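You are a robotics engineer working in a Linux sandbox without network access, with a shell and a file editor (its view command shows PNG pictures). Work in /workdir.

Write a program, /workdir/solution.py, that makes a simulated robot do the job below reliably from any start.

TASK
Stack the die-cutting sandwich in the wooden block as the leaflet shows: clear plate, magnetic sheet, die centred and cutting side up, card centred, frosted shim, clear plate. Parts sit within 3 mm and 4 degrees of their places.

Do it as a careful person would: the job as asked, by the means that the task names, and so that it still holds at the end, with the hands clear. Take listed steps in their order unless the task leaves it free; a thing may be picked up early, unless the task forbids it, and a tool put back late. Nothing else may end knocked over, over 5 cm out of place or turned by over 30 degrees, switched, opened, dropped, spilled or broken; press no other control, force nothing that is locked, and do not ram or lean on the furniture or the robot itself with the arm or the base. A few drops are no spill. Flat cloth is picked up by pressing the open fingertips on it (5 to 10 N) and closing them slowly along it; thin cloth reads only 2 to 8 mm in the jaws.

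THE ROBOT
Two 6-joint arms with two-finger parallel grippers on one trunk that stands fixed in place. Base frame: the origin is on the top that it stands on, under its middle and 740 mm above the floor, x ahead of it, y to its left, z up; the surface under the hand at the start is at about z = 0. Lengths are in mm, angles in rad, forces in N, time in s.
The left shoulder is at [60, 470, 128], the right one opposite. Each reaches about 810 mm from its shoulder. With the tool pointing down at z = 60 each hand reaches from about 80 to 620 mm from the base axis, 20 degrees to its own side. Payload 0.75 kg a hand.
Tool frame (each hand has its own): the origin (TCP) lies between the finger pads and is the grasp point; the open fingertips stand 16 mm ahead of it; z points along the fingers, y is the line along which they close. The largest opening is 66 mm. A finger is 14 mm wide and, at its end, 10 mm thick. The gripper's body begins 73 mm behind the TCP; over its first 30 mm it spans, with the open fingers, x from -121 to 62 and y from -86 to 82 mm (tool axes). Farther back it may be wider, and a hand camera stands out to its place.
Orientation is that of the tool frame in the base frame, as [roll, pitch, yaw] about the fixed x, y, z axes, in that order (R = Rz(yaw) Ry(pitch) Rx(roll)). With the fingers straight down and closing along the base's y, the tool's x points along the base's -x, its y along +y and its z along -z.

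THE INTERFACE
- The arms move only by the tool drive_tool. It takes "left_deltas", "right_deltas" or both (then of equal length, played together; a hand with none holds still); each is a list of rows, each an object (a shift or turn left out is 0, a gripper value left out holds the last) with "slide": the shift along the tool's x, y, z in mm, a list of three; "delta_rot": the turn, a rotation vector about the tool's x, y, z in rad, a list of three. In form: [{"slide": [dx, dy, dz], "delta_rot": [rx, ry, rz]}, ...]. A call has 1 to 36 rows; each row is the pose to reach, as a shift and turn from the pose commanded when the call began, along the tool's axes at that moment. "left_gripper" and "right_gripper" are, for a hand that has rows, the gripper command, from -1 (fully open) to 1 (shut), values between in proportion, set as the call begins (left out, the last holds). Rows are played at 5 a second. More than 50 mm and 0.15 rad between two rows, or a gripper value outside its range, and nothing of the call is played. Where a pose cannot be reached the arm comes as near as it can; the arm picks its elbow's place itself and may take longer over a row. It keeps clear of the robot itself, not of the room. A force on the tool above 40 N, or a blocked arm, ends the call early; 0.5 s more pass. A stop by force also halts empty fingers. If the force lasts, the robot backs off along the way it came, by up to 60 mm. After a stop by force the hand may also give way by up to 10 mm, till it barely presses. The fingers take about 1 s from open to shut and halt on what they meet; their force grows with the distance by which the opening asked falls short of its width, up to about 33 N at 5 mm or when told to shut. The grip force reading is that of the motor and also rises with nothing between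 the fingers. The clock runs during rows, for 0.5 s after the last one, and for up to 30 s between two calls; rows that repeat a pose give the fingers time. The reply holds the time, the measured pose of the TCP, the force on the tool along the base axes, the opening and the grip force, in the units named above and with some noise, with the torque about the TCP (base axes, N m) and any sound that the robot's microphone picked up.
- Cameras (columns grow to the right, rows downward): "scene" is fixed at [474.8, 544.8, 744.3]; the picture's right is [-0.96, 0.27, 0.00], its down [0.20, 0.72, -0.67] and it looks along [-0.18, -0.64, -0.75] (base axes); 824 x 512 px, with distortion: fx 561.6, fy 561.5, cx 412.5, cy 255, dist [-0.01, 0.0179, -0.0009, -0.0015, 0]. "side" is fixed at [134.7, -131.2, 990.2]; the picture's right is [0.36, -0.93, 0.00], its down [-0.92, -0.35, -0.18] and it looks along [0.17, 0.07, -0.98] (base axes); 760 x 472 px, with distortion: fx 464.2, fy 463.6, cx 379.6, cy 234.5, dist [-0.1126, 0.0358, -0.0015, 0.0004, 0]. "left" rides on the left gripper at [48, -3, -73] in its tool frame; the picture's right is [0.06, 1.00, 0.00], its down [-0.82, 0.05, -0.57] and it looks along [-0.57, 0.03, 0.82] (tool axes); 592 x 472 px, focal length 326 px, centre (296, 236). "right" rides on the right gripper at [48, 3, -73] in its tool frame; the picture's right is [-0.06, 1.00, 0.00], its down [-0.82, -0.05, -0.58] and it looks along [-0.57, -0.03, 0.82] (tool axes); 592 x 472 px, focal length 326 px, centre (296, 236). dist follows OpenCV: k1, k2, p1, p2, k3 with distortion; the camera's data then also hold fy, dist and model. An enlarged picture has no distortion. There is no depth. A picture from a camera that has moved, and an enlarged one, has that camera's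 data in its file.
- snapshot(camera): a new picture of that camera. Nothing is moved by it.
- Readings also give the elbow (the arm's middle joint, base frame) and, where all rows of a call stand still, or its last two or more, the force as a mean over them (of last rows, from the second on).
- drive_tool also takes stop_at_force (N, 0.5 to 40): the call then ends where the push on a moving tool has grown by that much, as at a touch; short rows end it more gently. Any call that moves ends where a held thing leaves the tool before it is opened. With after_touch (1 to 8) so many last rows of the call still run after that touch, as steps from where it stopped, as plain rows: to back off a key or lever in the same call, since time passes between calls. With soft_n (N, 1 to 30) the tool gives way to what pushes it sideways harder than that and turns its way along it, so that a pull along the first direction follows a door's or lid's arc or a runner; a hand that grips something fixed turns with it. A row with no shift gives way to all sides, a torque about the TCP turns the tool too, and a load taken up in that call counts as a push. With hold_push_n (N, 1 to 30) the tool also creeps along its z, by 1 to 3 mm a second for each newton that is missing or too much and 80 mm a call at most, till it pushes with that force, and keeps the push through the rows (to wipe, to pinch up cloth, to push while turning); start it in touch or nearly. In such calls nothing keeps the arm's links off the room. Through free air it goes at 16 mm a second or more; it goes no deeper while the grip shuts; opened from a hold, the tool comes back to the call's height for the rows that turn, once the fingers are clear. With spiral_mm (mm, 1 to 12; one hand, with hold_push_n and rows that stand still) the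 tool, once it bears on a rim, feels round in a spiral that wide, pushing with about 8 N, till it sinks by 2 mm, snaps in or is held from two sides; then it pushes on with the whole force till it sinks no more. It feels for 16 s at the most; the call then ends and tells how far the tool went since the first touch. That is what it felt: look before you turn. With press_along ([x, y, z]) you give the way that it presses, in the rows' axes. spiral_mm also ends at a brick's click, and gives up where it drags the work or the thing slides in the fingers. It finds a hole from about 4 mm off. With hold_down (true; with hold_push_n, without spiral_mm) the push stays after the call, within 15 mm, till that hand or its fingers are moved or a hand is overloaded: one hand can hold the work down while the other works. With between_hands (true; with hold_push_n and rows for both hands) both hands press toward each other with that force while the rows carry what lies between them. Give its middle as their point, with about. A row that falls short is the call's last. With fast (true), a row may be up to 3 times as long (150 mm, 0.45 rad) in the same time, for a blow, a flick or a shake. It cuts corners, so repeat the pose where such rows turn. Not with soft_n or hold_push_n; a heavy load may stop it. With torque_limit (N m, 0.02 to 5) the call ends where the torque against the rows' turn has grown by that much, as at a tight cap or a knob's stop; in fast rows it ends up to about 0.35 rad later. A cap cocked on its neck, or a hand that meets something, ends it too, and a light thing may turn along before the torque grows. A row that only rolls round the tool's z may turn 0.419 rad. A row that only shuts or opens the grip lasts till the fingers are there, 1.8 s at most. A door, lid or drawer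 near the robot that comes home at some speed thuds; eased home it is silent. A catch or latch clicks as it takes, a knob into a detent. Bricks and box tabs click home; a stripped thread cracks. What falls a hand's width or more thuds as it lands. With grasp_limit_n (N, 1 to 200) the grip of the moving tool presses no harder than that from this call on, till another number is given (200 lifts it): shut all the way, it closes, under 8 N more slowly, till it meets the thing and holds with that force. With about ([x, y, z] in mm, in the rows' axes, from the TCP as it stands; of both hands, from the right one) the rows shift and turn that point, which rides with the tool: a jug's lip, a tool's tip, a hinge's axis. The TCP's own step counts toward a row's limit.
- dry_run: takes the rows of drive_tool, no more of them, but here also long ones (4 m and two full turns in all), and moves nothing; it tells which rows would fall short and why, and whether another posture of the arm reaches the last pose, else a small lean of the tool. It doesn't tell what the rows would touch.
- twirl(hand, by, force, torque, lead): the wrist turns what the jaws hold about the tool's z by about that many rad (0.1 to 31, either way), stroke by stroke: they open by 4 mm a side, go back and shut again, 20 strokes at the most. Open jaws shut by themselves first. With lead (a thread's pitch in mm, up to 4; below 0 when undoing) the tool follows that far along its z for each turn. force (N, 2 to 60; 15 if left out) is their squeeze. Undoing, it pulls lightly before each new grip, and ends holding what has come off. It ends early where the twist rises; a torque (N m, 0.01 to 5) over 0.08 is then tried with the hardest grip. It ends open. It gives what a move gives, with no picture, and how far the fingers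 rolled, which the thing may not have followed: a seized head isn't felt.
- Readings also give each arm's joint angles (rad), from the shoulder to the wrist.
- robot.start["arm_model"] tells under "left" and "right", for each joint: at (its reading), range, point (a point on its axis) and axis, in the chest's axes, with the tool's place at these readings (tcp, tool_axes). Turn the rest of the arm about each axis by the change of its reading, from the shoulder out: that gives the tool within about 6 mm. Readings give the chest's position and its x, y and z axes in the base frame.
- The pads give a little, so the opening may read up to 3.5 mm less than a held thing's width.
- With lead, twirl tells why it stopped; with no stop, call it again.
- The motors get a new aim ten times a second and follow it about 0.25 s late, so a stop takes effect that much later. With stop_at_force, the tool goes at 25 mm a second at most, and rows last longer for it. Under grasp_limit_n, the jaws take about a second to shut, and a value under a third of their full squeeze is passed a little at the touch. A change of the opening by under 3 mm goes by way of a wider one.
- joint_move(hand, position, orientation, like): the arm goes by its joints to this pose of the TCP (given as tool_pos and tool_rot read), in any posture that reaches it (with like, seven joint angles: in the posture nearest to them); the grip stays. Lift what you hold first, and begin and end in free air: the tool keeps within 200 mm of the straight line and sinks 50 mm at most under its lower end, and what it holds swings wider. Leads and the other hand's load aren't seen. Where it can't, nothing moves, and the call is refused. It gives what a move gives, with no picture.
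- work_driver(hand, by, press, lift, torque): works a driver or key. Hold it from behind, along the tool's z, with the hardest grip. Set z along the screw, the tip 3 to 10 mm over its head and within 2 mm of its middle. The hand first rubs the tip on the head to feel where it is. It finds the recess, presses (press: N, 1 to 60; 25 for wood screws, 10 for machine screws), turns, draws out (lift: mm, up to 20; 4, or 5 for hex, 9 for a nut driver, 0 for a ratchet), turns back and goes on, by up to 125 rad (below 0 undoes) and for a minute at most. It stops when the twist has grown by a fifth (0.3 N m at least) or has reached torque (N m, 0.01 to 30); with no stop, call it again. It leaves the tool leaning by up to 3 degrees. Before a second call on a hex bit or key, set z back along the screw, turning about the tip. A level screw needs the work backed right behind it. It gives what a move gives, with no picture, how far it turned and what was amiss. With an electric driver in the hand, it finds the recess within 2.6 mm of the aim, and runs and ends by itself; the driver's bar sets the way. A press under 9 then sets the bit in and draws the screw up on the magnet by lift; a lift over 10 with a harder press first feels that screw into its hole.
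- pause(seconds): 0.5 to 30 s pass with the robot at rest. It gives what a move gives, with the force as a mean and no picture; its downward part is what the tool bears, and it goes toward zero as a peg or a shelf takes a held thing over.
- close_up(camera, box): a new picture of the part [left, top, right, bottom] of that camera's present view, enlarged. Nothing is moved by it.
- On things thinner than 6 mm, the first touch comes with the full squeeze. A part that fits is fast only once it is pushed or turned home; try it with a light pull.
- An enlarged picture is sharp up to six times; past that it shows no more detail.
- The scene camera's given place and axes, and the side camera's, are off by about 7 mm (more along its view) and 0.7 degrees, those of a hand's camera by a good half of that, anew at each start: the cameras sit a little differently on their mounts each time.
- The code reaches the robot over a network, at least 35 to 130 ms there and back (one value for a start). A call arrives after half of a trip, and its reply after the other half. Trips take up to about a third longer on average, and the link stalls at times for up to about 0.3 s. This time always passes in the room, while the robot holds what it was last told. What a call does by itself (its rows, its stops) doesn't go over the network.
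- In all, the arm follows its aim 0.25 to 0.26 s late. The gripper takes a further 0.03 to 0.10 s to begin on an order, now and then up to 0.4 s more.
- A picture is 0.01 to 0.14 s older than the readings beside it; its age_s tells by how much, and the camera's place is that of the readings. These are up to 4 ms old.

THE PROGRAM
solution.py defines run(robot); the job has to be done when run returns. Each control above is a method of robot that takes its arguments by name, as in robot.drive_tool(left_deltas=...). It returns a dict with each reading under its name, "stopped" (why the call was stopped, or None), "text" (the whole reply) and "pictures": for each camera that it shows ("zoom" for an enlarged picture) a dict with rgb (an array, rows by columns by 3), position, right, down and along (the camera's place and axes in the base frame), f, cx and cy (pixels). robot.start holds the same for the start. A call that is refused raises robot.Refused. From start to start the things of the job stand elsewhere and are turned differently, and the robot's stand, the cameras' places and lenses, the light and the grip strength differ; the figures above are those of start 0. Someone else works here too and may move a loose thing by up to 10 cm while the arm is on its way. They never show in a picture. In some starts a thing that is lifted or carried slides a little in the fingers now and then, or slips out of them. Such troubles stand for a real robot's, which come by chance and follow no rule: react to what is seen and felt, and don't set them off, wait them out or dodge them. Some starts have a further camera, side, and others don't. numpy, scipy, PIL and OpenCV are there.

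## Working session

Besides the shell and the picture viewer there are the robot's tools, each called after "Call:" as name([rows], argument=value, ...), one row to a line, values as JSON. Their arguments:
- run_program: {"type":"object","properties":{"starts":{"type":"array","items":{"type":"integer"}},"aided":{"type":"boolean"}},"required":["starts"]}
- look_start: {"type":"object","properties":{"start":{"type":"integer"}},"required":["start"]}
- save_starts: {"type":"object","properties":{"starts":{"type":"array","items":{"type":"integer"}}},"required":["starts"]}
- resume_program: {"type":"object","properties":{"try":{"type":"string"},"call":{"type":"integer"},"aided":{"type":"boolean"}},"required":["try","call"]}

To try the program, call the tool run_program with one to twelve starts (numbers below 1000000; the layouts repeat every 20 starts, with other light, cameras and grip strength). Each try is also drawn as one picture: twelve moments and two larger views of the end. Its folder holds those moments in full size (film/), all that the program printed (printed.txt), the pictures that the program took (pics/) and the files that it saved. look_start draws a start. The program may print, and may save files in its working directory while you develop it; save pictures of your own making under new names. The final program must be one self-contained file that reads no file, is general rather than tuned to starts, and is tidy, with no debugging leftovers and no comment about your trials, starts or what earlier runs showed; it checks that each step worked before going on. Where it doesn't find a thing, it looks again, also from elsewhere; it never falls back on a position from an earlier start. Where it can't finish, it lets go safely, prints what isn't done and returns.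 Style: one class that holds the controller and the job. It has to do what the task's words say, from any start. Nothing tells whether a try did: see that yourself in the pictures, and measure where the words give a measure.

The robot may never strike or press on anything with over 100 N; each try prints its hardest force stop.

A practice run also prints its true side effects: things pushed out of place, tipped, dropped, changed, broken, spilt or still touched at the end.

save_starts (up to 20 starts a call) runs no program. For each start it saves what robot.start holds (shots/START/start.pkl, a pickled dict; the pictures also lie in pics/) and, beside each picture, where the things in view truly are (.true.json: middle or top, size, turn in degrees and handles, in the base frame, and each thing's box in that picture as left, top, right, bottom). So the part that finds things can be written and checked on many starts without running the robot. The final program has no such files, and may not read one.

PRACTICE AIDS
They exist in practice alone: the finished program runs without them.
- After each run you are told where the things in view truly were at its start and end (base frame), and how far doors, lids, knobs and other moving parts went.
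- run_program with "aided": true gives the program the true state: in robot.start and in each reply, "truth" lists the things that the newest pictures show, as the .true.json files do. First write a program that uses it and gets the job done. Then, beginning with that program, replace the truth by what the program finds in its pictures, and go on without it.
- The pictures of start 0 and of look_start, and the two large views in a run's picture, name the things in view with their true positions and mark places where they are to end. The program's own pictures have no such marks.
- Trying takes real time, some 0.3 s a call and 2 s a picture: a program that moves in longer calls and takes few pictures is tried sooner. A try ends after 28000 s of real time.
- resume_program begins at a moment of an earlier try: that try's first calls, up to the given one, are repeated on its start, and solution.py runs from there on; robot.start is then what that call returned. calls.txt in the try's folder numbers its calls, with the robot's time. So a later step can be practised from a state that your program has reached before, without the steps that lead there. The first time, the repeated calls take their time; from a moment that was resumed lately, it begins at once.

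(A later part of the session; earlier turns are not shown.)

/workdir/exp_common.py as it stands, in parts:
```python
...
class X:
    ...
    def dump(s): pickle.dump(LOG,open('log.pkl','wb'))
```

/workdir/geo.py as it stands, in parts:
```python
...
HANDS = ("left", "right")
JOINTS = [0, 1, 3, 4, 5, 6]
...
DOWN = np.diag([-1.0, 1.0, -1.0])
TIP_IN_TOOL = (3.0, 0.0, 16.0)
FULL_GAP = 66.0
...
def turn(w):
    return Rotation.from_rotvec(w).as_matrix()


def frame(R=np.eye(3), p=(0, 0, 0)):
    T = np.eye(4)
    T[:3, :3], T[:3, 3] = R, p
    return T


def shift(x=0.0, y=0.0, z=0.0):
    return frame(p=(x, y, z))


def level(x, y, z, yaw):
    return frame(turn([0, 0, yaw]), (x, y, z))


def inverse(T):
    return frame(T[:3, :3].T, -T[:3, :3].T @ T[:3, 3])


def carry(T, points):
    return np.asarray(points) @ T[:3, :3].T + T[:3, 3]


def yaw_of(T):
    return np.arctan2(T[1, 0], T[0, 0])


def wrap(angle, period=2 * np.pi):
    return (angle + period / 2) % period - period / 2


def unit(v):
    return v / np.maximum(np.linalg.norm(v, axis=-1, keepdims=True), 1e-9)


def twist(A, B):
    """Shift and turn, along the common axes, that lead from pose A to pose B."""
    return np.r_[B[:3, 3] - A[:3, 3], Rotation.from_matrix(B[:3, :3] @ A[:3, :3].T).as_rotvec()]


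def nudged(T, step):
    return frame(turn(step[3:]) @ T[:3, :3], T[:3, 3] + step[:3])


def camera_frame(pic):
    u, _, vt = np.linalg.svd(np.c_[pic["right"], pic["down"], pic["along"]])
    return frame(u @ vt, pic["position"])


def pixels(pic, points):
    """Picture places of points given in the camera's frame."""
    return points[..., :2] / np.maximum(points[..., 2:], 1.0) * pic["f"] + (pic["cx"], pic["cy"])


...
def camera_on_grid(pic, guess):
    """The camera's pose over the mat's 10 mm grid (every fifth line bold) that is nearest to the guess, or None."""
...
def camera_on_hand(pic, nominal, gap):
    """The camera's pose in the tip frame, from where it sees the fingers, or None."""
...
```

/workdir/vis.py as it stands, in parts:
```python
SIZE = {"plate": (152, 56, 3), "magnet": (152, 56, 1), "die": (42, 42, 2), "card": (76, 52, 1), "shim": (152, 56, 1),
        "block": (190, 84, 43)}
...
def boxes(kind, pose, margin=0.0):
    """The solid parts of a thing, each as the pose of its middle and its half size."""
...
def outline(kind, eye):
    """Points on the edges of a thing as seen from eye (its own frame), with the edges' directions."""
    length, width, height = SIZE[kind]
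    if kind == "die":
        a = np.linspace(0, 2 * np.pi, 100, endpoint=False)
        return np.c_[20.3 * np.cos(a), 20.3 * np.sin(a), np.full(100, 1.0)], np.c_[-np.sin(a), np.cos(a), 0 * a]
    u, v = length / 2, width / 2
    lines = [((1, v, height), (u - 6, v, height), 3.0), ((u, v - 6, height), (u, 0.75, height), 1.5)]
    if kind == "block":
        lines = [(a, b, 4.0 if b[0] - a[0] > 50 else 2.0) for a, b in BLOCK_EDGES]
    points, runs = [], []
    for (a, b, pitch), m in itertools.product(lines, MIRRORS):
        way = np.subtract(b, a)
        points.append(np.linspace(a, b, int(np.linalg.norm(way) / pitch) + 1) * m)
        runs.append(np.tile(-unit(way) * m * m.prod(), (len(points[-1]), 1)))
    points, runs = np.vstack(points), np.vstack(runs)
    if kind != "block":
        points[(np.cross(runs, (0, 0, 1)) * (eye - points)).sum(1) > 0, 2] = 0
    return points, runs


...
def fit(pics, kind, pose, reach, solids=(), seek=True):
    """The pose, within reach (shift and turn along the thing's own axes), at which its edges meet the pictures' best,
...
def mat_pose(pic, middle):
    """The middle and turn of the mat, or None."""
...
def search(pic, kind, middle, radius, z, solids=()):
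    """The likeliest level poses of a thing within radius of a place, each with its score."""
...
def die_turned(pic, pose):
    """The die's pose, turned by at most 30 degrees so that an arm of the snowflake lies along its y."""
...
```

View /workdir/tmp/j1.png

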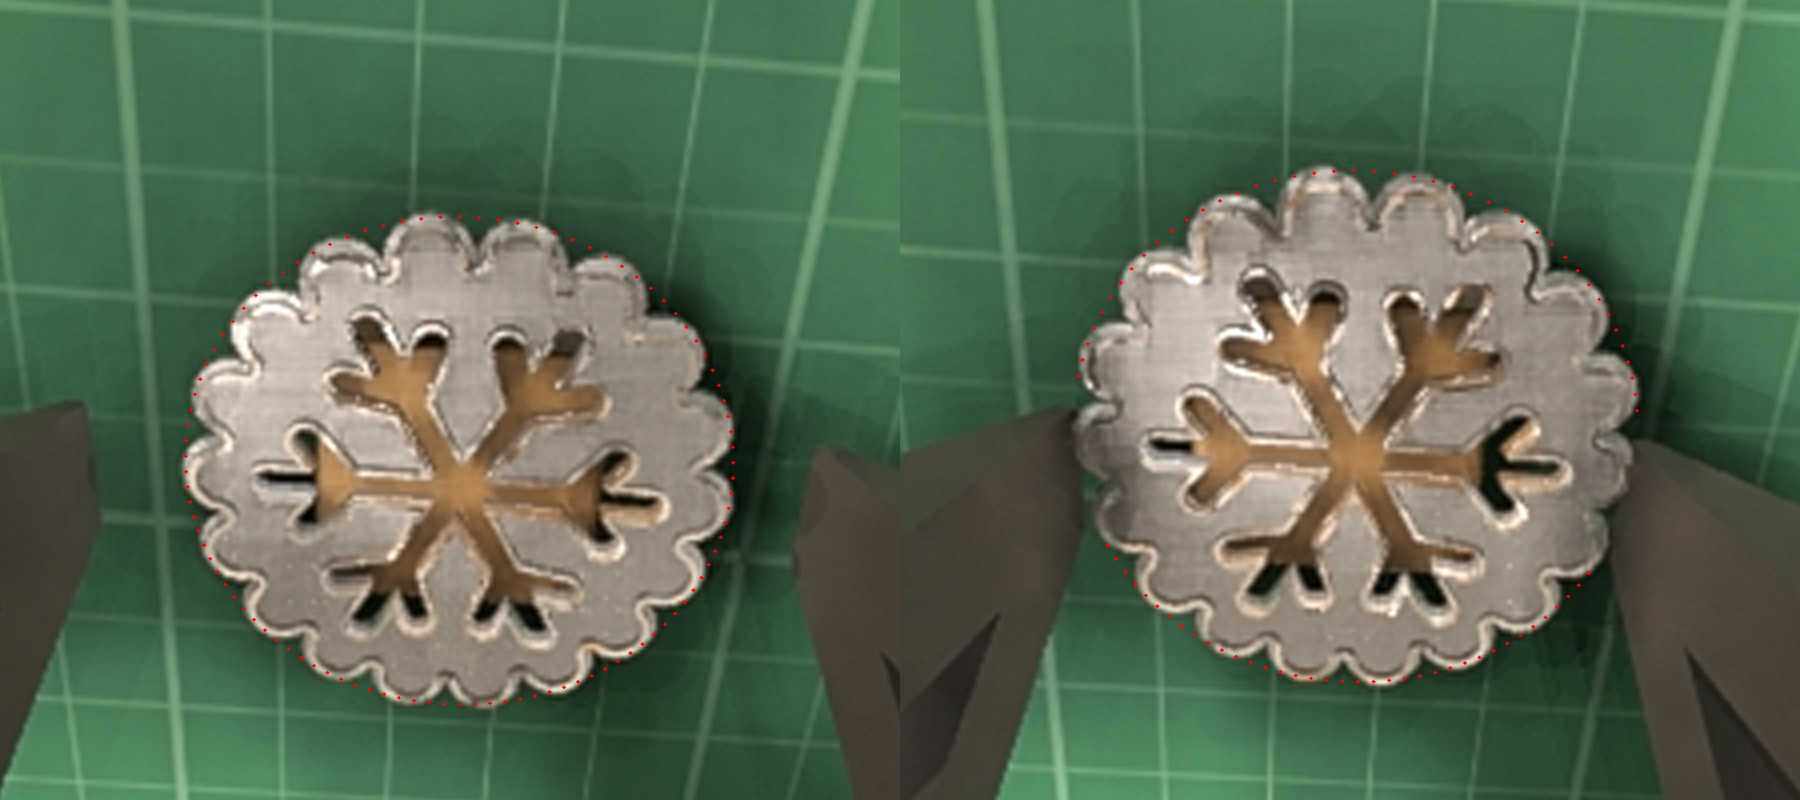

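```bash
cd /workdir && sed -i 's/20\.3 \* np/20.7 * np/g' vis.py && sed -i '/^DEAD_BAND/d' geo.py && cat > job.py <<'E'


STACK = ("lower plate", "magnet", "die", "card", "shim", "upper plate")
SEAT = dict(zip(STACK, (26, 29, 30, 32, 33, 34)))
FINGER_FLOOR = dict(zip(STACK, (16, 29, 30, 30, 30, 34)))
GRIP_DEPTH = dict(zip(STACK, (3.0, 1.8, 0.8, 1.5, 1.8, 0.0)))
SQUEEZE = dict(zip(STACK, (10, 10, 8, 5, 8, 10)))
RISER = 8.0
CARRY_HEIGHT = 58.0
WRIST_TO_TIP = 216.0
HALF_TURN = level(0, 0, 0, np.pi)


def kind_of(name):
    return name.split()[-1]


def grip_on(along, lean, depth):
    """The tip frame in a part's frame, with the fingers' lowest corner so deep under its underside."""
    return frame(turn([0, -lean, 0]) @ DOWN, (along, 0, 4.9 * np.sin(lean) - depth))


class Sandwich:
    def __init__(self, robot):
        self.robot = robot
        self.state = robot.start
        self.model = robot.start["arm_model"]
        self.chest = np.array(robot.start["chest position"], float)
        self.base = shift(z=-9.0)
        self.aim = {h: self.read(h) for h in HANDS}
        self.error = {h: np.zeros(6) for h in HANDS}
        self.nominal = {h: inverse(self.read(h)) @ camera_frame(robot.start["pictures"][h]) for h in HANDS}
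        self.mount = {}
        self.edge = {}
        self.poses = {}
        self.parked = set()
        self.anchored = False

    def note(self, *words):
        pass

    # The arms

    def read(self, hand):
        R = Rotation.from_euler("xyz", self.state[hand + "_tool_rot"]).as_matrix()
        return frame(R, self.state[hand + "_tool_pos"]) @ shift(*TIP_IN_TOOL)

    def tip(self, hand):
        return nudged(self.base @ self.read(hand), self.error[hand])

    def to_base(self, hand, goal):
        return inverse(self.base) @ nudged(goal, -self.error[hand])

    def gap(self, hand):
        return self.state[hand + "_finger_gap"]

    def shoulder(self, hand):
        return self.chest + self.model[hand]["point"][1]

    def stretch(self, hand, goal):
        """Distance from the shoulder to the wrist with the tip at the goal."""
        return np.linalg.norm(carry(inverse(self.base) @ goal, (0, 0, -WRIST_TO_TIP)) - self.shoulder(hand))

    def facing(self, hand, pose):
        """The same pose of a symmetric thing, with its x pointing away from the shoulder."""
        return pose if (pose[:3, 3] - carry(self.base, self.shoulder(hand)))[:2] @ pose[:2, 0] > 0 else pose @ HALF_TURN

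    def jacobian(self, hand):
        model, angles = self.model[hand], self.state[hand + "_joint angles"]
        T, tip, columns = frame(p=self.chest), self.read(hand)[:3, 3], []
        for i in JOINTS:
            axis, point = unit(np.array(model["axis"][i])), np.array(model["point"][i])
            now = T[:3, :3] @ axis
            columns.append(np.r_[np.cross(now, tip - carry(T, point)), now])
            R = turn(axis * (angles[i] - model["at"][i]))
            T = T @ frame(R, point - R @ point)
        return np.array(columns).T

    def lag(self, hand):
        """How far each joint's command is ahead of the joint."""
        return np.linalg.solve(self.jacobian(hand), twist(self.read(hand), self.aim[hand]))

    def friction(self, hand):
        """The middle and half width of the band of lags in which each joint sticks."""
        out = np.linalg.norm((self.read(hand)[:3, 3] - self.shoulder(hand))[:2])
        return np.array([0, -0.048 * out, -5, 0, -3, 0]) / 1000, np.array([5.5, 4 + 0.024 * out, 9.5, 4, 3, 5.5]) / 1000

    def drive(self, hand, aims, **options):
        """Play poses of the tip frame (base frame) as rows."""
        tool = shift(*TIP_IN_TOOL)
        steps = [tool @ inverse(self.aim[hand]) @ aim @ inverse(tool) for aim in aims]
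        rows = [{"slide": T[:3, 3].tolist(), "delta_rot": Rotation.from_matrix(T[:3, :3]).as_rotvec().tolist()} for T in steps]
        self.state = self.robot.drive_tool(**{hand + "_deltas": rows}, **options)
        self.aim[hand] = self.read(hand) if self.state["stopped"] else aims[-1]
        self.parked.discard(hand)
        if self.state["stopped"]:
            raise RuntimeError(f"the {hand} arm was stopped: {self.state['stopped']}")

    def travel(self, hand, goal, stride=40.0, **options):
        """Go straight to the goal through free air, to within about a centimetre."""
        start, goal = self.aim[hand], self.to_base(hand, goal)
        bearings = [np.arctan2(*(T[:3, 3] - self.shoulder(hand))[1::-1]) for T in (start, goal)]
        wrists = [wrap(yaw_of(T) - np.pi - bearing) for T, bearing in zip((start, goal), bearings)]
        swing = wrap(bearings[1] - bearings[0]) + wrists[1] - wrists[0]
        out = np.linalg.norm((goal[:3, 3] - self.shoulder(hand))[:2])
        way = twist(start, frame(turn([0, 0, -swing]) @ goal[:3, :3], goal[:3, 3] + (0, 0, 5e-5 * out ** 2)))
        count = int(min(35, 2 + 1.5 * max(np.linalg.norm(way[:3]) / stride, (abs(swing) + np.linalg.norm(way[3:])) / 0.14)))
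        eased = [t * t * (3 - 2 * t) for t in np.arange(1, count + 1) / count]
        self.drive(hand, [nudged(nudged(start, way * t), np.r_[0, 0, 0, 0, 0, swing * t]) for t in eased], **options)

    def align(self, hand, goal, within=1.0, tries=6):
        """Settle over a place with every joint's friction taken up the way that a descent from there will move it."""
        J, (middle, band) = self.jacobian(hand), self.friction(hand)
        sense = np.sign(np.linalg.solve(J, np.r_[0, 0, -1, 0, 0, 0] + 2e-5 * J @ (1, 0, 0, 1, 0, 1)))
        sense[:3] = 1
        lag = middle + sense * band
        for k in range(tries):
            J = self.jacobian(hand)
            aim = nudged(self.to_base(hand, goal), J @ lag)
            self.drive(hand, [nudged(aim, -J @ (sense * band * back)) for back in (2.8, 2.8, 2.8, 1.4, 0.7, 0.3, 0, 0)])
            off = twist(self.tip(hand), goal)
            lag = lag + (0.7 if k else 1.0) * np.linalg.solve(J, off)
            self.note("align", k, off[:3], np.degrees(off[3:]), self.lag(hand) * 1000)
            if np.max(np.abs(off) / (1.5, 1.5, 3, 0.007, 0.007, 0.004)) < within * (1 + 0.15 * k):
                break
        self.edge[hand] = {1: self.lag(hand)[0], -1: self.lag(hand)[0] - 1.8 * band[0]}

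    def glide(self, hand, goal, stop=0.0):
        """Descend toward the goal in steps that turn no loaded joint back, till it is stop below. False if held up."""
        owed = 0.0
        for _ in range(24):
            J, here = self.jacobian(hand), self.read(hand)[:3, 3]
            off = self.to_base(hand, goal)[:3, 3] - here
            left = -off[2] - stop
            self.note("glide", off, np.degrees(twist(self.tip(hand), goal)[3:]), self.lag(hand) * 1000)
            if left < 0.4:
                return True
            drop = min(left, np.clip(0.5 * left, 1.3, 5.0))
            side = unit(J[:3, 0])
            out = unit((here - self.shoulder(hand)) * (1, 1, 0))
            sinking, reaching = (np.linalg.solve(J, np.r_[way, 0, 0, 0]) for way in ((0, 0, -drop), out))
            radial = np.clip(0.7 * off @ out, -max(-0.8 * sinking[1] / reaching[1], -0.08 * sinking[2] / reaching[2], 0) if reaching[1] < 0
                             else -max(0.8 * sinking[1] / reaching[1], 0.05 * drop), -0.8 * sinking[2] / reaching[2])
            sideways = off @ side
            slack = (self.edge[hand][1 if sideways > 0 else -1] - self.lag(hand)[0]) * np.linalg.norm(J[:3, 0])
            if abs(slack) < 1.5:
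                sideways = 0.7 * sideways + (0.7 * slack if slack * sideways > 0 else 0)
            else:
                sideways = 0.5 * sideways + slack if abs(sideways) > 0.3 else 0.0
            step = (0, 0, -drop) + radial * out + sideways * side
            self.drive(hand, [shift(*step * t) @ self.aim[hand] for t in (0.5, 1)])
            owed = max(0.0, owed + drop - (here[2] - self.read(hand)[2, 3]))
            if owed > 4.5:
                return False
        return False

    def rise(self, hand, height):
        """Go straight up after a descent, with the joints' friction turned round first."""
        J, (_, band) = self.jacobian(hand), self.friction(hand)
        lifting = np.linalg.solve(J, np.r_[0, 0, 1, 0, 0, 0])
        slack = J @ (1.8 * band * (0, -1, -1, 0, np.sign(lifting[4]), 0))
        self.drive(hand, [nudged(self.aim[hand], slack * min(1, 3 * t) + np.r_[0, 0, height * t * t, 0, 0, 0]) for t in np.arange(1, 7) / 6])

    def jaws(self, hand, gap, **options):
        return {hand + "_gripper": float(np.clip(1 - 2 * gap / FULL_GAP, -1, 1)), **options}

    def set_jaws(self, hand, gap, rows=5, **options):
        self.drive(hand, [self.aim[hand]] * rows, **self.jaws(hand, gap, **options))

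    def park(self, hand):
        if hand not in self.parked:
            goal = self.base @ frame(DOWN, self.shoulder(hand) * (1, 1.04, 0) + (150, 0, 250))
            here = self.tip(hand)
            if here[2, 3] < 110:
                self.travel(hand, self.in_reach(hand, shift(z=120 - here[2, 3]) @ here))
            self.travel(hand, goal, **self.jaws(hand, FULL_GAP))
            self.parked.add(hand)

    def in_reach(self, hand, goal):
        inward = unit((carry(self.base, self.shoulder(hand)) - goal[:3, 3]) * (1, 1, 0))
        return shift(*inward * 1.1 * max(0.0, self.stretch(hand, goal) - 580)) @ goal

    # The cameras

    def look(self, hand, detail=None):
        """A picture by the hand's camera, and an enlarged one round a point. The mat's grid tells where the hand truly is."""
        pic = self.robot.snapshot(camera=hand)["pictures"][hand]
        pics = [pic]
        guess = self.tip(hand) @ self.mount[hand]
        if detail is not None:
            size = np.array(pic["rgb"].shape[1::-1])
            corner = np.clip(pixels(pic, carry(inverse(guess), detail)) - size / 6, 0, size * 2 / 3)
            pics.append(self.robot.close_up(camera=hand, box=np.r_[corner, corner + size / 3].astype(int).tolist())["pictures"]["zoom"])
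        camera = camera_on_grid(pic, guess)
        if camera is not None:
            self.error[hand] = twist(self.base @ self.read(hand), camera @ inverse(self.mount[hand]))
            if not self.anchored:
                self.base = shift(*self.error[hand][:2]) @ self.base
                self.error[hand][:2], self.anchored = 0, True
        for each in pics:
            each.update(pose=self.tip(hand) @ self.mount[hand] @ inverse(camera_frame(pic)) @ camera_frame(each), whole=pic["rgb"],
                        sure=camera is not None, gap=self.gap(hand), mount=self.mount[hand])
        return pics

    def calibrate(self, hand):
        """Find how the camera sits on the hand from where it sees the fingers."""
        pic = self.robot.start["pictures"][hand]
        for gap in (56, 46, FULL_GAP, None):
            self.mount[hand] = camera_on_hand(pic, self.nominal[hand], self.gap(hand))
            if self.mount[hand] is not None:
                return
            if gap is None:
                raise RuntimeError(f"the {hand} camera doesn't show the fingers clearly")
            self.set_jaws(hand, gap)
            pic = self.robot.snapshot(camera=hand)["pictures"][hand]

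    def overview(self):
        """The scene camera's picture with both arms out of the way."""
        for hand in HANDS:
            self.park(hand)
        height, width = self.robot.start["pictures"]["scene"]["rgb"].shape[:2]
        pic = self.robot.close_up(camera="scene", box=[0, 0, width, height])["pictures"]["zoom"]
        pic["pose"] = self.base @ camera_frame(pic)
        mat = mat_pose(pic, carry(self.base, (300, 0, 0)))
        if mat is None:
            raise RuntimeError("the mat isn't in sight")
        if not self.anchored:
            self.base = inverse(mat) @ self.base
        pic["pose"] = inverse(mat) @ pic["pose"]
        return pic

    def survey(self):
        pic = self.overview()
        for kind in SIZE:
            found = search(pic, kind, np.zeros(2), 330, 0 if kind == "block" else RISER)
            self.note("survey", kind, [(round(score, 2), pose[:2, 3]) for score, pose in found[:3]])
            if kind == "plate":
                pair = sorted((pose for _, pose in found[:2]), key=lambda pose: pose[1, 3])
                self.poses.update({"lower plate": pair[0], "upper plate": pair[1]})
            else:
                self.poses[kind] = found[0][1]

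    def solids(self, but, margin=1.0):
        return [box for name, pose in self.poses.items() if name != but and kind_of(name) != "plate"
                for box in boxes(kind_of(name), pose, margin)]

    def viewpoint(self, hand, name):
        """A place for the hand from which its camera has all of the thing in sight."""
        pose, length = self.facing(hand, self.poses[name]), SIZE[kind_of(name)][0]
        return self.in_reach(hand, level(*pose[:2, 3], 0, yaw_of(pose)) @ frame(DOWN, (35 - length / 2, 0, 100 if name == "block" else 70)))

    def locate(self, hand, name):
        kind = kind_of(name)
        for _ in range(3):
            self.travel(hand, self.viewpoint(hand, name), **self.jaws(hand, FULL_GAP))
            pics = self.look(hand)
            reach = (12, 12, 0, 0, 0, 0.1 * (kind != "die"))
            pose, share = fit(pics, kind, self.poses[name], reach)
            if share < 0.5:
                pose = search(pics[0], kind, self.poses[name][:3, 3], 130, self.poses[name][2, 3])[0][1]
                pose, share = fit(pics, kind, pose, reach)
            moved = np.linalg.norm(pose[:2, 3] - self.poses[name][:2, 3])
            self.note("locate", name, pose[:3, 3], np.degrees(yaw_of(pose)), share, moved)
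            if share >= 0.5:
                self.poses[name] = die_turned(pics[0], pose @ level(0, 0, 0, np.pi / 2 - yaw_of(pose))) if kind == "die" else pose
                if moved < 20:
                    return
        raise RuntimeError(f"the {name} isn't to be found")

    # The job

    def seat(self, hand, name):
        return self.facing(hand, self.poses["block"]) @ shift(z=SEAT[name])

    def plan(self, name):
        """The hand, the place along the part and the lean with which both the part and its seat are best reached."""
        options = []
        slack = {"die": 0, "card": 0.5}.get(name, 1)
        for hand, along, lean in itertools.product(HANDS, np.arange(0, -41, -10) * slack, np.radians(np.arange(0, 36, 5))):
            grip = grip_on(along, lean, 0)
            stretches = np.array([self.stretch(hand, shift(z=20) @ pose @ grip)
                                  for pose in (self.facing(hand, self.poses[name]), self.seat(hand, name))])
            cost = (np.maximum(stretches - (545, 520), 0) ** 2).sum() / 400 + 3 * np.maximum(stretches - 585, 0).sum()
            options.append((cost + (lean / 0.17) ** 2 + (along / 25) ** 2, hand, along, lean, stretches))
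        self.note("plan", name, min(options, key=lambda option: option[0]))
        return min(options, key=lambda option: option[0])[1:4]

    def pick(self, hand, name, along, lean):
        """Take the part by its long edges and give its pose in the tip frame."""
        kind, grip = kind_of(name), grip_on(along, lean, GRIP_DEPTH[name])
        length, width, thickness = SIZE[kind]
        pose = self.facing(hand, self.poses[name])
        self.travel(hand, shift(z=24) @ pose @ grip, **self.jaws(hand, width + 12))
        pics = self.look(hand)
        pose, share = fit(pics, kind, pose, (4, 4, 0, 0, 0, 0.02 * (kind != "die")))
        self.note("hover", name, pose[:3, 3], share)
        self.align(hand, shift(z=14) @ pose @ grip, within=1.5)
        self.look(hand)
        self.glide(hand, pose @ grip)
        self.set_jaws(hand, 0, rows=8, grasp_limit_n=SQUEEZE[name])
        pics = self.look(hand, carry(pose, (length / 2 * (kind != "die"), 0, 0)))
        pose, share = fit(pics[:1], kind, pose, (4, 4, 0, 0, 0, 0.03 * (kind != "die")))
        pose, share = fit(pics, kind, pose, (1, 1, 0, 0, 0, 0.01 * (kind != "die")))
        if kind == "die":
            pose = die_turned(pics[0], pose)
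        held = inverse(self.tip(hand)) @ pose
        self.note("shut", name, pose[:3, 3], share, self.gap(hand), twist(inverse(grip), held))
        self.rise(hand, 20)
        self.travel(hand, self.in_reach(hand, shift(z=CARRY_HEIGHT - pose[2, 3]) @ pose @ inverse(held)), stride=20)
        return held

    def place(self, hand, name, held):
        kind = kind_of(name)

        def goal(above=None):
            tip = self.seat(hand, name) @ inverse(held)
            lowest = carry(inverse(self.poses["block"]) @ tip, [(x, y, 0) for x in (-4.9, 4.9) for y in (-28, 28)])[:, 2].min()
            return shift(z=max(0.6, FINGER_FLOOR[name] + 0.6 - lowest) if above is None else above - SEAT[name]) @ tip

        def check(reach):
            block = self.facing(hand, self.poses["block"])
            pics = self.look(hand, carry(block, (75, 0, 40)))
            self.poses[name] = self.tip(hand) @ held
            pose, share = fit(pics, "block", block, (reach, reach, 0, 0, 0, reach / 150), self.solids("block"))
            self.note("block", twist(block, pose), share)
            seen, share = fit(pics, kind, self.poses[name], (2, 1, 2, 0, 0.03, 0.01 * (kind != "die")))
            self.note("held", twist(self.poses[name], seen), share)

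        self.travel(hand, self.in_reach(hand, goal(CARRY_HEIGHT)), stride=25)
        check(3)
        self.align(hand, goal(51))
        check(1.5)
        self.glide(hand, goal(), stop=3.0)
        check(1.5)
        self.glide(hand, goal())
        self.set_jaws(hand, SIZE[kind][1] + 10, rows=6)
        self.rise(hand, 20)
        self.poses[name] = self.seat(hand, name)
        self.look(hand, carry(self.poses[name], (75, 0, 5)))
        self.travel(hand, self.viewpoint(hand, "block"))
        self.look(hand)

    def run(self):
        for hand in HANDS:
            self.calibrate(hand)
        self.survey()
        last = None
        for name in STACK:
            hand, along, lean = self.plan(name)
            if hand != last:
                if last:
                    self.park(last)
                self.locate(hand, "block")
                last = hand
            self.locate(hand, name)
            self.place(hand, name, self.pick(hand, name, along, lean))
        self.park(last)


def run(robot):
    Sandwich(robot).run()
E
cat > harness.py <<'E'


import pickle, traceback
np.set_printoptions(precision=2, suppress=True, linewidth=220)
LOG = []


class Traced(Sandwich):
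    def note(self, *a):
        a = [round(float(x), 2) if isinstance(x, (float, np.floating)) else x for x in a]
        print('%.0f' % self.state['time_s'], *a)

    def look(self, hand, *a, **k):
        pics = super().look(hand, *a, **k)
        LOG.append(dict(pics=[{k: v for k, v in p.items() if k not in ('tones', 'soft')} for p in pics], hand=hand, tip=self.tip(hand), poses=dict(self.poses), base=self.base,
                        who=' '.join(f.name for f in traceback.extract_stack()[-3:-1]), t=self.state['time_s']))
        self.note('look #%d' % (len(LOG) - 1), LOG[-1]['who'], pics[0]['sure'], self.error[hand][:3], np.degrees(self.error[hand][3:]), 'tip', self.tip(hand)[:3, 3], 'gap', self.gap(hand))
        return pics


def run(robot):
    try:
        Traced(robot).run()
    except Exception:
        traceback.print_exc(file=__import__('sys').stdout)
    finally:
        pickle.dump(LOG, open('log.pkl', 'wb'))
E
cat > build.sh <<'E'
#!/bin/bash
cd /workdir; cat geo.py vis.py job.py ${1-harness.py} > solution.py; python -c "import ast;ast.parse(open('solution.py').read())"; wc -l solution.py
E
chmod +x build.sh; ./build.sh
```

```text
833 solution.py
```

Call:
run_program(starts=[10], aided=true)

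```text
start 10: the program ran to its end; ended at 329 s after 249 calls; force stops 0; side effects: none; picture: runs/014_start10/film.png
truly, at the start (base frame, mm): lay-up block middle [225.0, 70.0, 31.0], turned -90.0 degrees; narrow cutting plate middle [195.0, 280.0, 19.0], turned -90.0 degrees; narrow magnetic sheet middle [325.0, -140.0, 18.0], turned -90.0 degrees; snowflake die middle [345.0, 130.0, 18.0], turned -90.0 degrees; card panel middle [345.0, 25.0, 18.0], turned -90.0 degrees; narrow frosted shim middle [325.0, 280.0, 18.0], turned -90.0 degrees; narrow cutting plate middle [195.0, -140.0, 19.0], turned -90.0 degrees; green project board middle [270.0, 70.0, 9.0], turned -90.0 degrees; sandwich leaflet middle [544.0, 53.0, 133.0], turned -89.0 degrees
truly, at the end (base frame, mm): lay-up block middle [225.0, 70.0, 31.0], turned -90.0 degrees; narrow cutting plate middle [225.0, 70.0, 45.0], turned -90.0 degrees; narrow magnetic sheet middle [225.0, 70.0, 39.0], turned -89.0 degrees; snowflake die middle [229.0, 70.0, 40.0], turned -89.0 degrees; card panel middle [224.0, 63.0, 42.0], turned -88.0 degrees; narrow frosted shim middle [225.0, 70.0, 43.0], turned -90.0 degrees; narrow cutting plate middle [225.0, 70.0, 37.0], turned -90.0 degrees
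  1.01  5.88 -0.68]
288 look #49 run pick True [-4.07 -7.56 -0.05] [-1.13  1.49  0.48] tip [-75.1  211.    22.23] gap 65.9
288 glide [  0.1   -1.09 -14.23] [-0.17  0.1   0.09] [ 4.57 14.49  1.12  1.01  5.88 -0.68]
289 glide [-0.21 -0.49 -9.93] [-0.17  0.1   0.2 ] [ 5.76 16.61  1.94  0.91  3.05  2.66]
290 glide [-0.39  0.11 -4.83] [-0.17  0.05  0.2 ] [ 7.03 14.9   3.16 -0.14  3.05  4.58]
291 glide [-0.4   0.41 -2.33] [-0.17  0.05  0.32] [ 7.1  13.39  4.41 -0.15  3.38  6.64]
292 glide [-0.62  0.41 -1.53] [-0.17  0.11  0.32] [ 7.41 13.57  6.41  0.87  1.75  6.37]
293 glide [-0.3   0.33  0.38] [-0.11  0.05  0.32] [ 8.6  11.5   6.04 -0.85  4.53  8.56]
296 look #50 run pick True [-3.75 -7.55  0.14] [-1.03  1.42  0.65] tip [-75.59 209.86   6.83] gap 55.4
296 shut upper plate [-75.5  210.03   8.  ] 0.95 55.4 [ 0.18  0.09 -1.17  0.   -0.01 -0.  ]
304 look #51 place check True [-1.29 -6.46  0.59] [-0.97  2.17 -0.14] tip [-40.47   5.27  66.5 ] gap 55.4
304 block [ 0.19 -0.1   0.    0.    0.    0.  ] 0.77
304 held [-0.03  0.05  0.35 -0.    0.    0.  ] 0.83
308 align 0 [-1.57  0.96 -7.41] [ 1.01  1.07 -0.09] [ 2.58 13.47 -0.16  8.01  1.7  -2.71]
310 align 1 [-1.48  1.49 -0.35] [0.04 0.04 0.  ] [ 4.54  8.59  9.25  7.59 -1.56 -1.19]
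310 look #52 place check True [-1.57 -6.2   0.29] [-0.89  2.13  0.02] tip [-43.85  -1.34  49.88] gap 55.4
310 block [0.14 0.34 0.   0.   0.   0.  ] 0.39
310 held [ 0.02  0.02  0.17 -0.   -0.   -0.  ] 0.95
310 glide [ -1.21   1.22 -15.19] [-0.04  0.09 -0.16] [ 4.54  8.59  9.25  7.59 -1.56 -1.19]
312 glide [ -0.21  -0.28 -10.39] [-0.04  0.09 -0.16] [ 4.77 11.16  6.01  7.65 -0.9  -1.14]
313 glide [ 0.59  0.02 -6.39] [-0.04  0.09 -0.16] [ 3.29 11.39  4.56  7.73  0.24 -2.78]
314 glide [ 0.73 -0.11 -3.39] [-0.16 -0.03 -0.27] [ -5.5    8.69   4.18   6.37   0.25 -13.12]
314 look #53 place check True [-1.14 -6.14  0.53] [-0.9   2.04 -0.  ] tip [-45.34   0.07  38.33] gap 55.4
314 block [ 0.06 -0.07  0.    0.    0.    0.  ] 0.85
314 held [-0.05  0.21  0.04 -0.01 -0.    0.  ] 1.0
314 glide [ 0.29 -0.18 -3.64] [-0.15  0.05 -0.25] [ -5.5    8.69   4.18   6.37   0.25 -13.12]
317 glide [-0.51  0.35 -1.63] [-0.04  0.05 -0.25] [ -4.22   7.97   4.68   5.67   2.42 -11.69]
318 glide [-0.21 -0.25 -0.13] [-0.04  0.05 -0.25] [ 4.72  8.96  2.39  5.81  4.13 -2.91]
322 look #54 run place True [-1.55 -6.04  0.81] [-0.93  2.12 -0.09] tip [-45.8    0.17  56.91] gap 65.7
324 look #55 run place True [-2.44 -6.09  0.47] [-1.06  2.11 -0.29] tip [-46.12  57.48 105.34] gap 65.7
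```

```bash
cd /workdir && cut -c1-170 runs/014_start10/printed.txt | sed -n '1,62p'; echo ...; grep -n -A44 "plan card" runs/014_start10/printed.txt | cut -c1-170
```

```text
7 survey plate [(np.float32(1.37), array([-74., 212.])), (np.float32(1.02), array([ -74., -208.])), (np.float32(0.77), array([-74., 158.]))]
7 survey magnet [(np.float32(0.81), array([  56., -208.])), (np.float32(0.61), array([-220.,  190.])), (np.float32(0.57), array([-238.,  -10.]))]
7 survey die [(np.float32(0.92), array([75., 59.])), (np.float32(0.48), array([ 179., -217.])), (np.float32(0.46), array([179., -73.]))]
7 survey card [(np.float32(0.95), array([ 76., -44.])), (np.float32(0.17), array([76.,  6.])), (np.float32(0.17), array([ 76., -94.]))]
7 survey shim [(np.float32(0.93), array([ 56., 210.])), (np.float32(0.6), array([ 234., -158.])), (np.float32(0.51), array([ 56., 260.]))]
7 survey block [(np.float32(0.7), array([-39.,   7.])), (np.float32(0.27), array([185., 109.])), (np.float32(0.24), array([-39., -63.]))]
7 plan lower plate (np.float64(2.918762167650039), 'right', np.int64(-30), np.float64(0.17453292519943295), array([325.41, 533.03]))
20 look #0 run locate True [ 0.    0.   -1.19] [ 0.71 -2.74  4.35] tip [-46.4  -39.81 110.44] gap 66.0
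20 locate block [-44.8    0.12   0.  ] 90.0 0.86 9.0
23 look #1 run locate True [ 3.49 -2.67 -1.23] [ 0.52 -2.68  5.27] tip [ -70.09 -249.47   74.04] gap 66.0
23 locate lower plate [ -75.28 -210.11    8.  ] 90.09 0.5 2.47
25 look #2 run pick True [ 2.39 -2.85 -0.43] [ 0.49 -3.18  5.48] tip [ -74.2  -240.62   35.51] gap 66.0
25 hover lower plate [ -75.16 -210.14    8.  ] 0.49
28 align 0 [-3.38 -1.46 -4.45] [-0.95  1.09 -0.09] [  5.41  10.85   3.36  17.94   4.34 -12.46]
30 align 1 [ 0.28 -0.83 -0.37] [ 0.07 -0.1   0.04] [ 5.55  9.3   7.14 13.48  0.5  -9.51]
30 look #3 run pick True [ 2.2  -3.05 -0.83] [ 0.6  -3.2   5.48] tip [ -75.56 -239.52   19.82] gap 66.0
30 glide [  0.47  -0.62 -13.97] [-0.04 -0.09  0.03] [ 5.55  9.3   7.14 13.48  0.5  -9.51]
31 glide [ 0.68 -0.27 -8.07] [ 0.15 -0.09 -0.42] [ -6.56   6.77   7.1   15.97   1.05 -15.38]
32 glide [ 0.28 -0.58 -4.27] [ 0.1  -0.09 -0.42] [ -7.26   6.82   7.97  15.73   1.13 -16.13]
33 glide [ 0.18  0.52 -2.47] [ 0.1  -0.09 -0.48] [ -6.38   9.51   6.    15.59   0.24 -14.31]
34 glide [-0.72  0.43 -0.67] [ 0.16 -0.09 -0.47] [ -4.07   7.51   6.57  15.77   0.53 -12.13]
35 glide [-0.66  0.62  0.23] [ 0.1   0.02 -0.4 ] [ 6.7   8.07  4.8  15.83  2.34 -2.37]
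39 look #4 run pick True [ 1.86 -3.26 -0.68] [ 0.55 -3.1   5.62] tip [ -75.95 -240.84    5.38] gap 55.4
39 shut lower plate [ -75.56 -209.99    8.  ] 0.93 55.4 [-0.92 -0.64 -0.37  0.01 -0.    0.01]
46 look #5 place check True [-0.47 -0.76 -1.52] [ 0.69 -3.26  4.68] tip [-43.56 -32.38  65.63] gap 55.4
46 block [-0.02  0.35  0.    0.    0.   -0.  ] 0.73
46 held [-0.11 -0.1   0.5  -0.    0.   -0.  ] 0.92
49 align 0 [-1.37 -0.27 -6.34] [-0.68  0.84 -0.05] [ 3.29  6.11  0.18 15.7  -0.41 -9.97]
52 align 1 [-0.23 -0.12  2.24] [0.28 0.05 0.27] [  3.01   0.52   2.67  17.12  -0.91 -14.11]
54 align 2 [-0.73 -0.74 -1.16] [-0.15 -0.   -0.17] [ 4.48  1.81  6.22 15.08 -1.98 -8.09]
54 look #6 place check True [-0.84 -0.91 -1.5 ] [ 0.83 -3.31  4.68] tip [-44.61 -30.15  49.56] gap 55.4
54 block [-0.08  0.09  0.    0.    0.    0.  ] 0.75
54 held [-0.21  0.88  0.76 -0.01 -0.   -0.  ] 0.87
54 glide [ -0.35  -0.59 -25.58] [-0.29  0.04 -0.17] [ 4.48  1.81  6.22 15.08 -1.98 -8.09]
56 glide [  0.25   0.21 -20.28] [-0.3   0.04 -0.05] [  3.99   3.55   2.16  15.44   0.57 -10.67]
57 glide [  0.52   0.01 -16.08] [-0.29  0.16 -0.15] [  2.66   5.18   2.2   17.57  -0.46 -11.2 ]
58 glide [  0.2   -0.08 -11.68] [-0.27  0.22 -0.59] [ -5.77   5.98   2.9   18.79  -1.49 -12.45]
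59 glide [-0.58  0.1  -6.09] [ 0.02 -0.17 -0.59] [-2.32 -0.73 10.6  13.15 -9.73 -8.25]
60 glide [-0.28 -0.34 -4.49] [-0.09 -0.17 -0.6 ] [ 4.8  -1.24 11.12 11.46 -8.67 -0.48]
61 glide [-0.38 -0.64 -3.79] [-0.09 -0.17 -0.6 ] [  4.97  -2.69  15.79  11.63 -11.88  -0.75]
62 glide [-0.38 -0.04 -1.99] [-0.1  -0.18 -0.48] [ 5.51 -2.35 11.66 11.66 -7.95 -1.85]
62 look #7 place check True [-0.95 -0.99 -1.38] [ 0.79 -3.34  4.86] tip [-44.69 -30.78  26.08] gap 55.4
62 block [-0.12  0.22  0.    0.    0.    0.  ] 0.73
62 held [-0.12 -0.56  0.62  0.01  0.   -0.  ] 0.84
62 glide [-0.28  0.04 -2.11] [-0.06 -0.14 -0.66] [ 5.51 -2.35 11.66 11.66 -7.95 -1.85]
64 glide [-0.41 -0.29 -1.7 ] [-0.17 -0.03 -0.65] [ 5.33 -0.87 12.07 13.11 -7.24 -2.74]
65 glide [ 0.09 -0.19 -0.5 ] [-0.17 -0.03 -0.65] [ 4.87 -0.76 12.25 13.22 -7.47 -3.33]
66 glide [ 0.09 -0.19 -0.  ] [-0.17 -0.03 -0.65] [ 4.86 -1.13 12.87 13.25 -7.75 -3.39]
70 look #8 run place True [-0.68 -0.81 -0.86] [ 0.84 -3.33  4.7 ] tip [-44.13 -28.83  46.79] gap 65.8
72 look #9 run place True [ 0.59 -0.8  -1.98] [ 0.77 -2.67  4.44] tip [-41.92 -63.88 100.17] gap 65.8
72 plan magnet (np.float64(1.596159760370571), 'right', np.int64(-10), np.float64(0.17453292519943295), array([405.13, 532.36]))
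75 look #10 run locate True [ 3.8  -3.24 -1.24] [-0.23 -2.71  5.19] tip [  59.89 -248.28   74.05] gap 65.8
75 locate magnet [  55.12 -209.87    8.  ] 90.01 0.93 2.07
77 look #11 run pick True [ 2.35 -3.3  -1.26] [-0.19 -3.27  5.14] tip [  55.62 -217.78   42.97] gap 65.8
77 hover magnet [  55.11 -209.99    8.  ] 0.92
80 align 0 [-2.9  -1.64 -5.32] [-0.79  0.82 -0.08] [ 6.67  5.08  7.05  5.79  0.19 -3.85]
82 align 1 [-0.88  0.   -1.63] [-0.19  0.14  0.4 ] [ 8.92  8.5   7.68  4.36  0.52 -7.09]
84 align 2 [ 0.25 -1.02  0.46] [ 0.13  0.02 -0.35] [ 5.94  3.83 11.3   5.44 -1.39 -2.37]
84 look #12 run pick True [ 2.04 -3.53 -1.68] [-0.29 -3.22  5.3 ] tip [  54.55 -219.2    20.17] gap 65.8
84 glide [  0.56  -0.79 -13.12] [ 0.24 -0.02 -0.5 ] [ 5.94  3.83 11.3   5.44 -1.39 -2.37]
85 glide [ 0.97 -0.15 -8.12] [ 0.38 -0.02 -0.95] [-5.53  5.11  9.68  7.53 -1.87 -7.18]
86 glide [ 0.77 -0.41 -3.92] [ 0.5  -0.02 -0.94] [ -7.74   4.44  10.52   9.64  -3.06 -10.85]
...
130:183 plan card (np.float64(0.03248906933360781), 'left', np.float64(0.0), np.float64(0.0), array([548.6, 464.4]))
131-186 look #29 run locate True [-0.35 -5.75  0.54] [-1.48  1.99 -0.75] tip [ 76.63 -40.    84.23] gap 66.0
132-186 locate card [ 75.02 -44.78   8.  ] 90.01 1.0 1.25
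133-188 look #30 run pick True [-0.12 -5.54 -0.09] [-1.35  2.   -0.52] tip [ 78.61 -45.75  51.77] gap 66.0
134-188 hover card [ 75.   -44.79   8.  ] 1.0
135-190 align 0 [-1.46  1.94 -7.75] [ 0.87  0.77 -0.18] [ 4.42  5.62  4.72 -0.04 -0.7   1.28]
136-193 align 1 [ 0.09  1.53 -1.39] [0.14 0.21 0.14] [ 2.14  4.32 11.83  1.54 -2.81  0.41]
137-193 look #31 run pick True [ 0.14 -5.52  0.61] [-1.35  1.97 -0.4 ] tip [ 75.17 -46.29  22.58] gap 66.0
138-193 glide [ -0.18   1.5  -16.08] [0.14 0.24 0.02] [ 2.14  4.32 11.83  1.54 -2.81  0.41]
139-194 glide [ -1.38   0.4  -12.38] [0.14 0.24 0.02] [-5.3   2.89 18.97  1.43 -8.83 -6.77]
140-195 glide [-0.65 -0.73 -6.89] [0.03 0.12 0.03] [ 3.25  3.16 16.87  0.7  -9.36  1.93]
141-196 glide [-0.98 -0.6  -4.18] [0.14 0.24 0.02] [ 4.61  6.13 13.97  1.44 -6.65  3.01]
142-197 glide [-0.75 -0.72 -0.79] [0.09 0.12 0.03] [ 6.35  4.18 13.12  0.21 -5.64  5.  ]
143-198 glide [-0.12 -1.05  0.71] [-0.03  0.01  0.03] [ 2.71  3.91 11.19 -0.51 -6.34  1.53]
144-202 look #32 run pick True [ 0.05 -5.34  0.63] [-1.37  1.91 -0.21] tip [ 74.94 -42.97   3.54] gap 51.4
145-202 shut card [ 74.97 -44.52   8.  ] 0.96 51.4 [-1.52  0.03 -2.97  0.   -0.01  0.  ]
146-208 look #33 place check True [-1.46 -6.26  0.61] [-0.99  2.18 -0.09] tip [-42.99   1.07  58.56] gap 51.4
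147-208 block [ 0.14  0.01  0.    0.    0.   -0.  ] 0.82
148-208 held [ 0.03 -0.07 -0.3  -0.    0.   -0.  ] 1.0
149-211 align 0 [-1.23  2.23 -7.71] [1.11 1.05 0.01] [ 1.36 11.65  3.61  6.98  1.07 -1.84]
150-214 align 1 [-1.34 -0.2   0.94] [-0.09 -0.04  0.06] [4.54 8.75 5.25 6.18 0.96 1.61]
151-214 look #34 place check True [-1.56 -6.26  0.59] [-1.    2.08 -0.03] tip [-43.75   1.81  45.58] gap 51.4
152-214 block [ 0.03 -0.13  0.    0.    0.    0.  ] 0.75
153-214 held [ 0.01 -0.06 -0.22 -0.   -0.    0.  ] 1.0
154-214 glide [ -1.24  -0.21 -14.91] [-0.08  0.06 -0.  ] [4.54 8.75 5.25 6.18 0.96 1.61]
155-216 glide [  0.23   0.27 -10.42] [-0.14  0.18  0.  ] [ 1.88  9.16  6.36  8.62 -0.99 -1.95]
156-217 glide [ 0.23 -0.06 -6.53] [-0.26  0.18  0.01] [-5.7   8.2   7.21  9.29 -3.13 -9.79]
157-218 glide [-0.07  0.34 -4.83] [-0.26  0.18  0.01] [-5.69  7.21  9.04  9.28 -3.96 -9.78]
158-219 glide [ 0.05  0.47 -3.52] [-0.14  0.12  0.  ] [-5.33  7.32  8.94  7.55 -2.4  -8.84]
159-220 glide [-0.45 -0.03 -2.62] [-0.14  0.12  0.  ] [-4.23  7.12  7.88  7.59 -1.08 -7.83]
160-220 look #35 place check True [-1.25 -6.16  0.4 ] [-0.91  1.97  0.11] tip [-44.22   1.73  33.09] gap 51.4
161-220 block [ 0.07 -0.14  0.    0.    0.   -0.  ] 0.72
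162-220 held [-0.02 -0.05 -0.13 -0.   -0.    0.  ] 1.0
163-220 glide [-0.77 -0.13 -2.43] [-0.24  0.22 -0.14] [-4.23  7.12  7.88  7.59 -1.08 -7.83]
164-222 glide [ 0.03 -0.17 -0.93] [-0.35  0.22 -0.13] [ 3.29  6.59  7.97  8.45 -2.2  -0.64]
165-223 glide [ 1.43  0.17 -0.53] [-0.24  0.22 -0.14] [ 1.31  9.56  5.21  7.75 -0.63 -2.43]
166-224 glide [ 1.41  0.13 -0.03] [-0.35  0.28 -0.13] [ -7.6    8.79   6.49   9.36  -3.12 -11.9 ]
167-228 look #36 run place True [-1.36 -6.1   0.92] [-0.97  2.1  -0.01] tip [-45.46   1.39  51.51] gap 61.3
168-230 look #37 run place True [-2.52 -6.26  0.27] [-1.05  2.13 -0.26] tip [-45.52  58.   102.94] gap 61.3
169-230 plan shim (np.float64(0.0), 'left', np.int64(0), np.float64(0.0), array([352.87, 464.72]))
170-233 look #38 run locate True [-2.9  -7.76 -0.36] [-1.87  1.04  0.07] tip [ 57.28 247.64  75.58] gap 65.6
171-233 locate shim [ 55.1  210.02   8.  ] 89.98 1.0 0.9
172-235 look #39 run pick True [-2.9  -7.19 -0.13] [-1.68  1.2   0.39] tip [ 53.04 212.23  37.14] gap 65.6
173-235 hover shim [ 55.08 210.     8.  ] 1.0
174-238 align 0 [-3.02  2.97 -4.82] [0.89 1.01 0.02] [ 5.02  8.34  8.01 -6.22  1.91  7.48]
```

```bash
cd /workdir && grep -B2 " shut " runs/014_start10/printed.txt | cut -c1-150; grep -B1 "run place" runs/014_start10/printed.txt | cut -c1-150; head -30 runs/014_start10/calls.txt | cut -c1-200
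```

```text
35 glide [-0.66  0.62  0.23] [ 0.1   0.02 -0.4 ] [ 6.7   8.07  4.8  15.83  2.34 -2.37]
39 look #4 run pick True [ 1.86 -3.26 -0.68] [ 0.55 -3.1   5.62] tip [ -75.95 -240.84    5.38] gap 55.4
39 shut lower plate [ -75.56 -209.99    8.  ] 0.93 55.4 [-0.92 -0.64 -0.37  0.01 -0.    0.01]
--
92 glide [-0.18  0.16  0.88] [ 0.38  0.15 -0.98] [ 5.89  6.61  6.73  8.87 -0.22  4.28]
95 look #13 run pick True [ 2.   -3.6  -1.26] [-0.18 -3.29  5.32] tip [  54.41 -219.34    6.18] gap 55.4
95 shut magnet [  54.42 -209.74    8.  ] 0.96 55.4 [ 0.24 -0.11 -0.98  0.   -0.01  0.01]
--
152 glide [ 0.59 -0.26 -0.31] [-0.25 -0.11 -0.64] [ 2.43  6.48  9.98  0.4  -6.8   0.63]
156 look #23 run pick True [-0.98 -5.7   0.31] [-1.47  1.71  0.14] tip [74.4  60.14  5.5 ] gap 41.2
156 shut die [74.44 59.98  8.  ] 0.7 41.2 [-0.15  0.04 -1.7  -0.   -0.    0.03]
--
198 glide [-0.12 -1.05  0.71] [-0.03  0.01  0.03] [ 2.71  3.91 11.19 -0.51 -6.34  1.53]
202 look #32 run pick True [ 0.05 -5.34  0.63] [-1.37  1.91 -0.21] tip [ 74.94 -42.97   3.54] gap 51.4
202 shut card [ 74.97 -44.52   8.  ] 0.96 51.4 [-1.52  0.03 -2.97  0.   -0.01  0.  ]
--
246 glide [ 0.57 -0.15  0.32] [-0.03 -0.35 -0.06] [  5.54   8.92   5.79 -10.52  -1.82   8.7 ]
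248 look #41 run pick True [-2.61 -6.88  0.15] [-1.6   1.15  0.5 ] tip [ 54.42 210.33   5.95] gap 55.6
248 shut shim [ 54.46 210.14   8.  ] 1.0 55.6 [-0.19  0.03 -0.25 -0.01 -0.    0.  ]
--
293 glide [-0.3   0.33  0.38] [-0.11  0.05  0.32] [ 8.6  11.5   6.04 -0.85  4.53  8.56]
296 look #50 run pick True [-3.75 -7.55  0.14] [-1.03  1.42  0.65] tip [-75.59 209.86   6.83] gap 55.4
296 shut upper plate [-75.5  210.03   8.  ] 0.95 55.4 [ 0.18  0.09 -1.17  0.   -0.01 -0.  ]
66 glide [ 0.09 -0.19 -0.  ] [-0.17 -0.03 -0.65] [ 4.86 -1.13 12.87 13.25 -7.75 -3.39]
70 look #8 run place True [-0.68 -0.81 -0.86] [ 0.84 -3.33  4.7 ] tip [-44.13 -28.83  46.79] gap 65.8
72 look #9 run place True [ 0.59 -0.8  -1.98] [ 0.77 -2.67  4.44] tip [-41.92 -63.88 100.17] gap 65.8
--
117 glide [0.36 0.37 0.44] [ 0.25  0.01 -0.43] [  4.13  -2.86   8.27  18.32  -3.08 -10.2 ]
120 look #17 run place True [-1.05 -0.99 -1.23] [ 0.8  -3.32  4.57] tip [-45.71  -7.84  53.03] gap 66.1
122 look #18 run place True [ 0.28 -0.54 -1.88] [ 0.76 -2.66  4.49] tip [-44.08 -60.29  97.89] gap 66.1
--
178 glide [ 0.12 -0.32 -0.07] [-0.37  0.25 -0.09] [ 2.02  8.55  5.32 10.37  0.07 -2.25]
182 look #27 run place True [-1.19 -6.17  0.63] [-0.99  2.03  0.01] tip [-44.93   0.4   51.61] gap 52.1
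183 look #28 run place True [-2.62 -6.21  0.27] [-1.    2.06 -0.27] tip [-46.86  57.75 104.73] gap 52.1
--
224 glide [ 1.41  0.13 -0.03] [-0.35  0.28 -0.13] [ -7.6    8.79   6.49   9.36  -3.12 -11.9 ]
228 look #36 run place True [-1.36 -6.1   0.92] [-0.97  2.1  -0.01] tip [-45.46   1.39  51.51] gap 61.3
230 look #37 run place True [-2.52 -6.26  0.27] [-1.05  2.13 -0.26] tip [-45.52  58.   102.94] gap 61.3
--
271 glide [ 0.05 -0.41  0.21] [-0.12  0.1  -0.16] [ -5.22   8.48   3.06   4.29   1.26 -10.85]
276 look #45 run place True [-1.38 -6.28  0.68] [-0.94  2.09 -0.05] tip [-42.71   0.32  52.35] gap 65.9
278 look #46 run place True [-2.34 -6.23  0.29] [-1.    2.09 -0.23] tip [-44.95  57.65 103.56] gap 65.9
--
318 glide [-0.21 -0.25 -0.13] [-0.04  0.05 -0.25] [ 4.72  8.96  2.39  5.81  4.13 -2.91]
322 look #54 run place True [-1.55 -6.04  0.81] [-0.93  2.12 -0.09] tip [-45.8    0.17  56.91] gap 65.7
324 look #55 run place True [-2.44 -6.09  0.47] [-1.06  2.11 -0.29] tip [-46.12  57.48 105.34] gap 65.7
1 4.0 s drive_tool
2 7.2 s drive_tool
3 7.3 s close_up
4 19.5 s drive_tool
5 19.6 s snapshot
6 22.8 s drive_tool
7 22.9 s snapshot
8 24.9 s drive_tool
9 25.1 s snapshot
10 27.7 s drive_tool
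11 29.9 s drive_tool
12 30.1 s snapshot
13 31.3 s drive_tool
14 32.3 s drive_tool
15 33.3 s drive_tool
16 34.4 s drive_tool
17 35.4 s drive_tool
18 38.6 s drive_tool
19 38.7 s snapshot
20 38.9 s close_up
21 41.2 s drive_tool
22 42.6 s drive_tool
23 46.0 s drive_tool
24 46.1 s snapshot
25 46.2 s close_up
26 49.2 s drive_tool
27 51.5 s drive_tool
28 53.7 s drive_tool
29 53.8 s snapshot
30 53.9 s close_up
```

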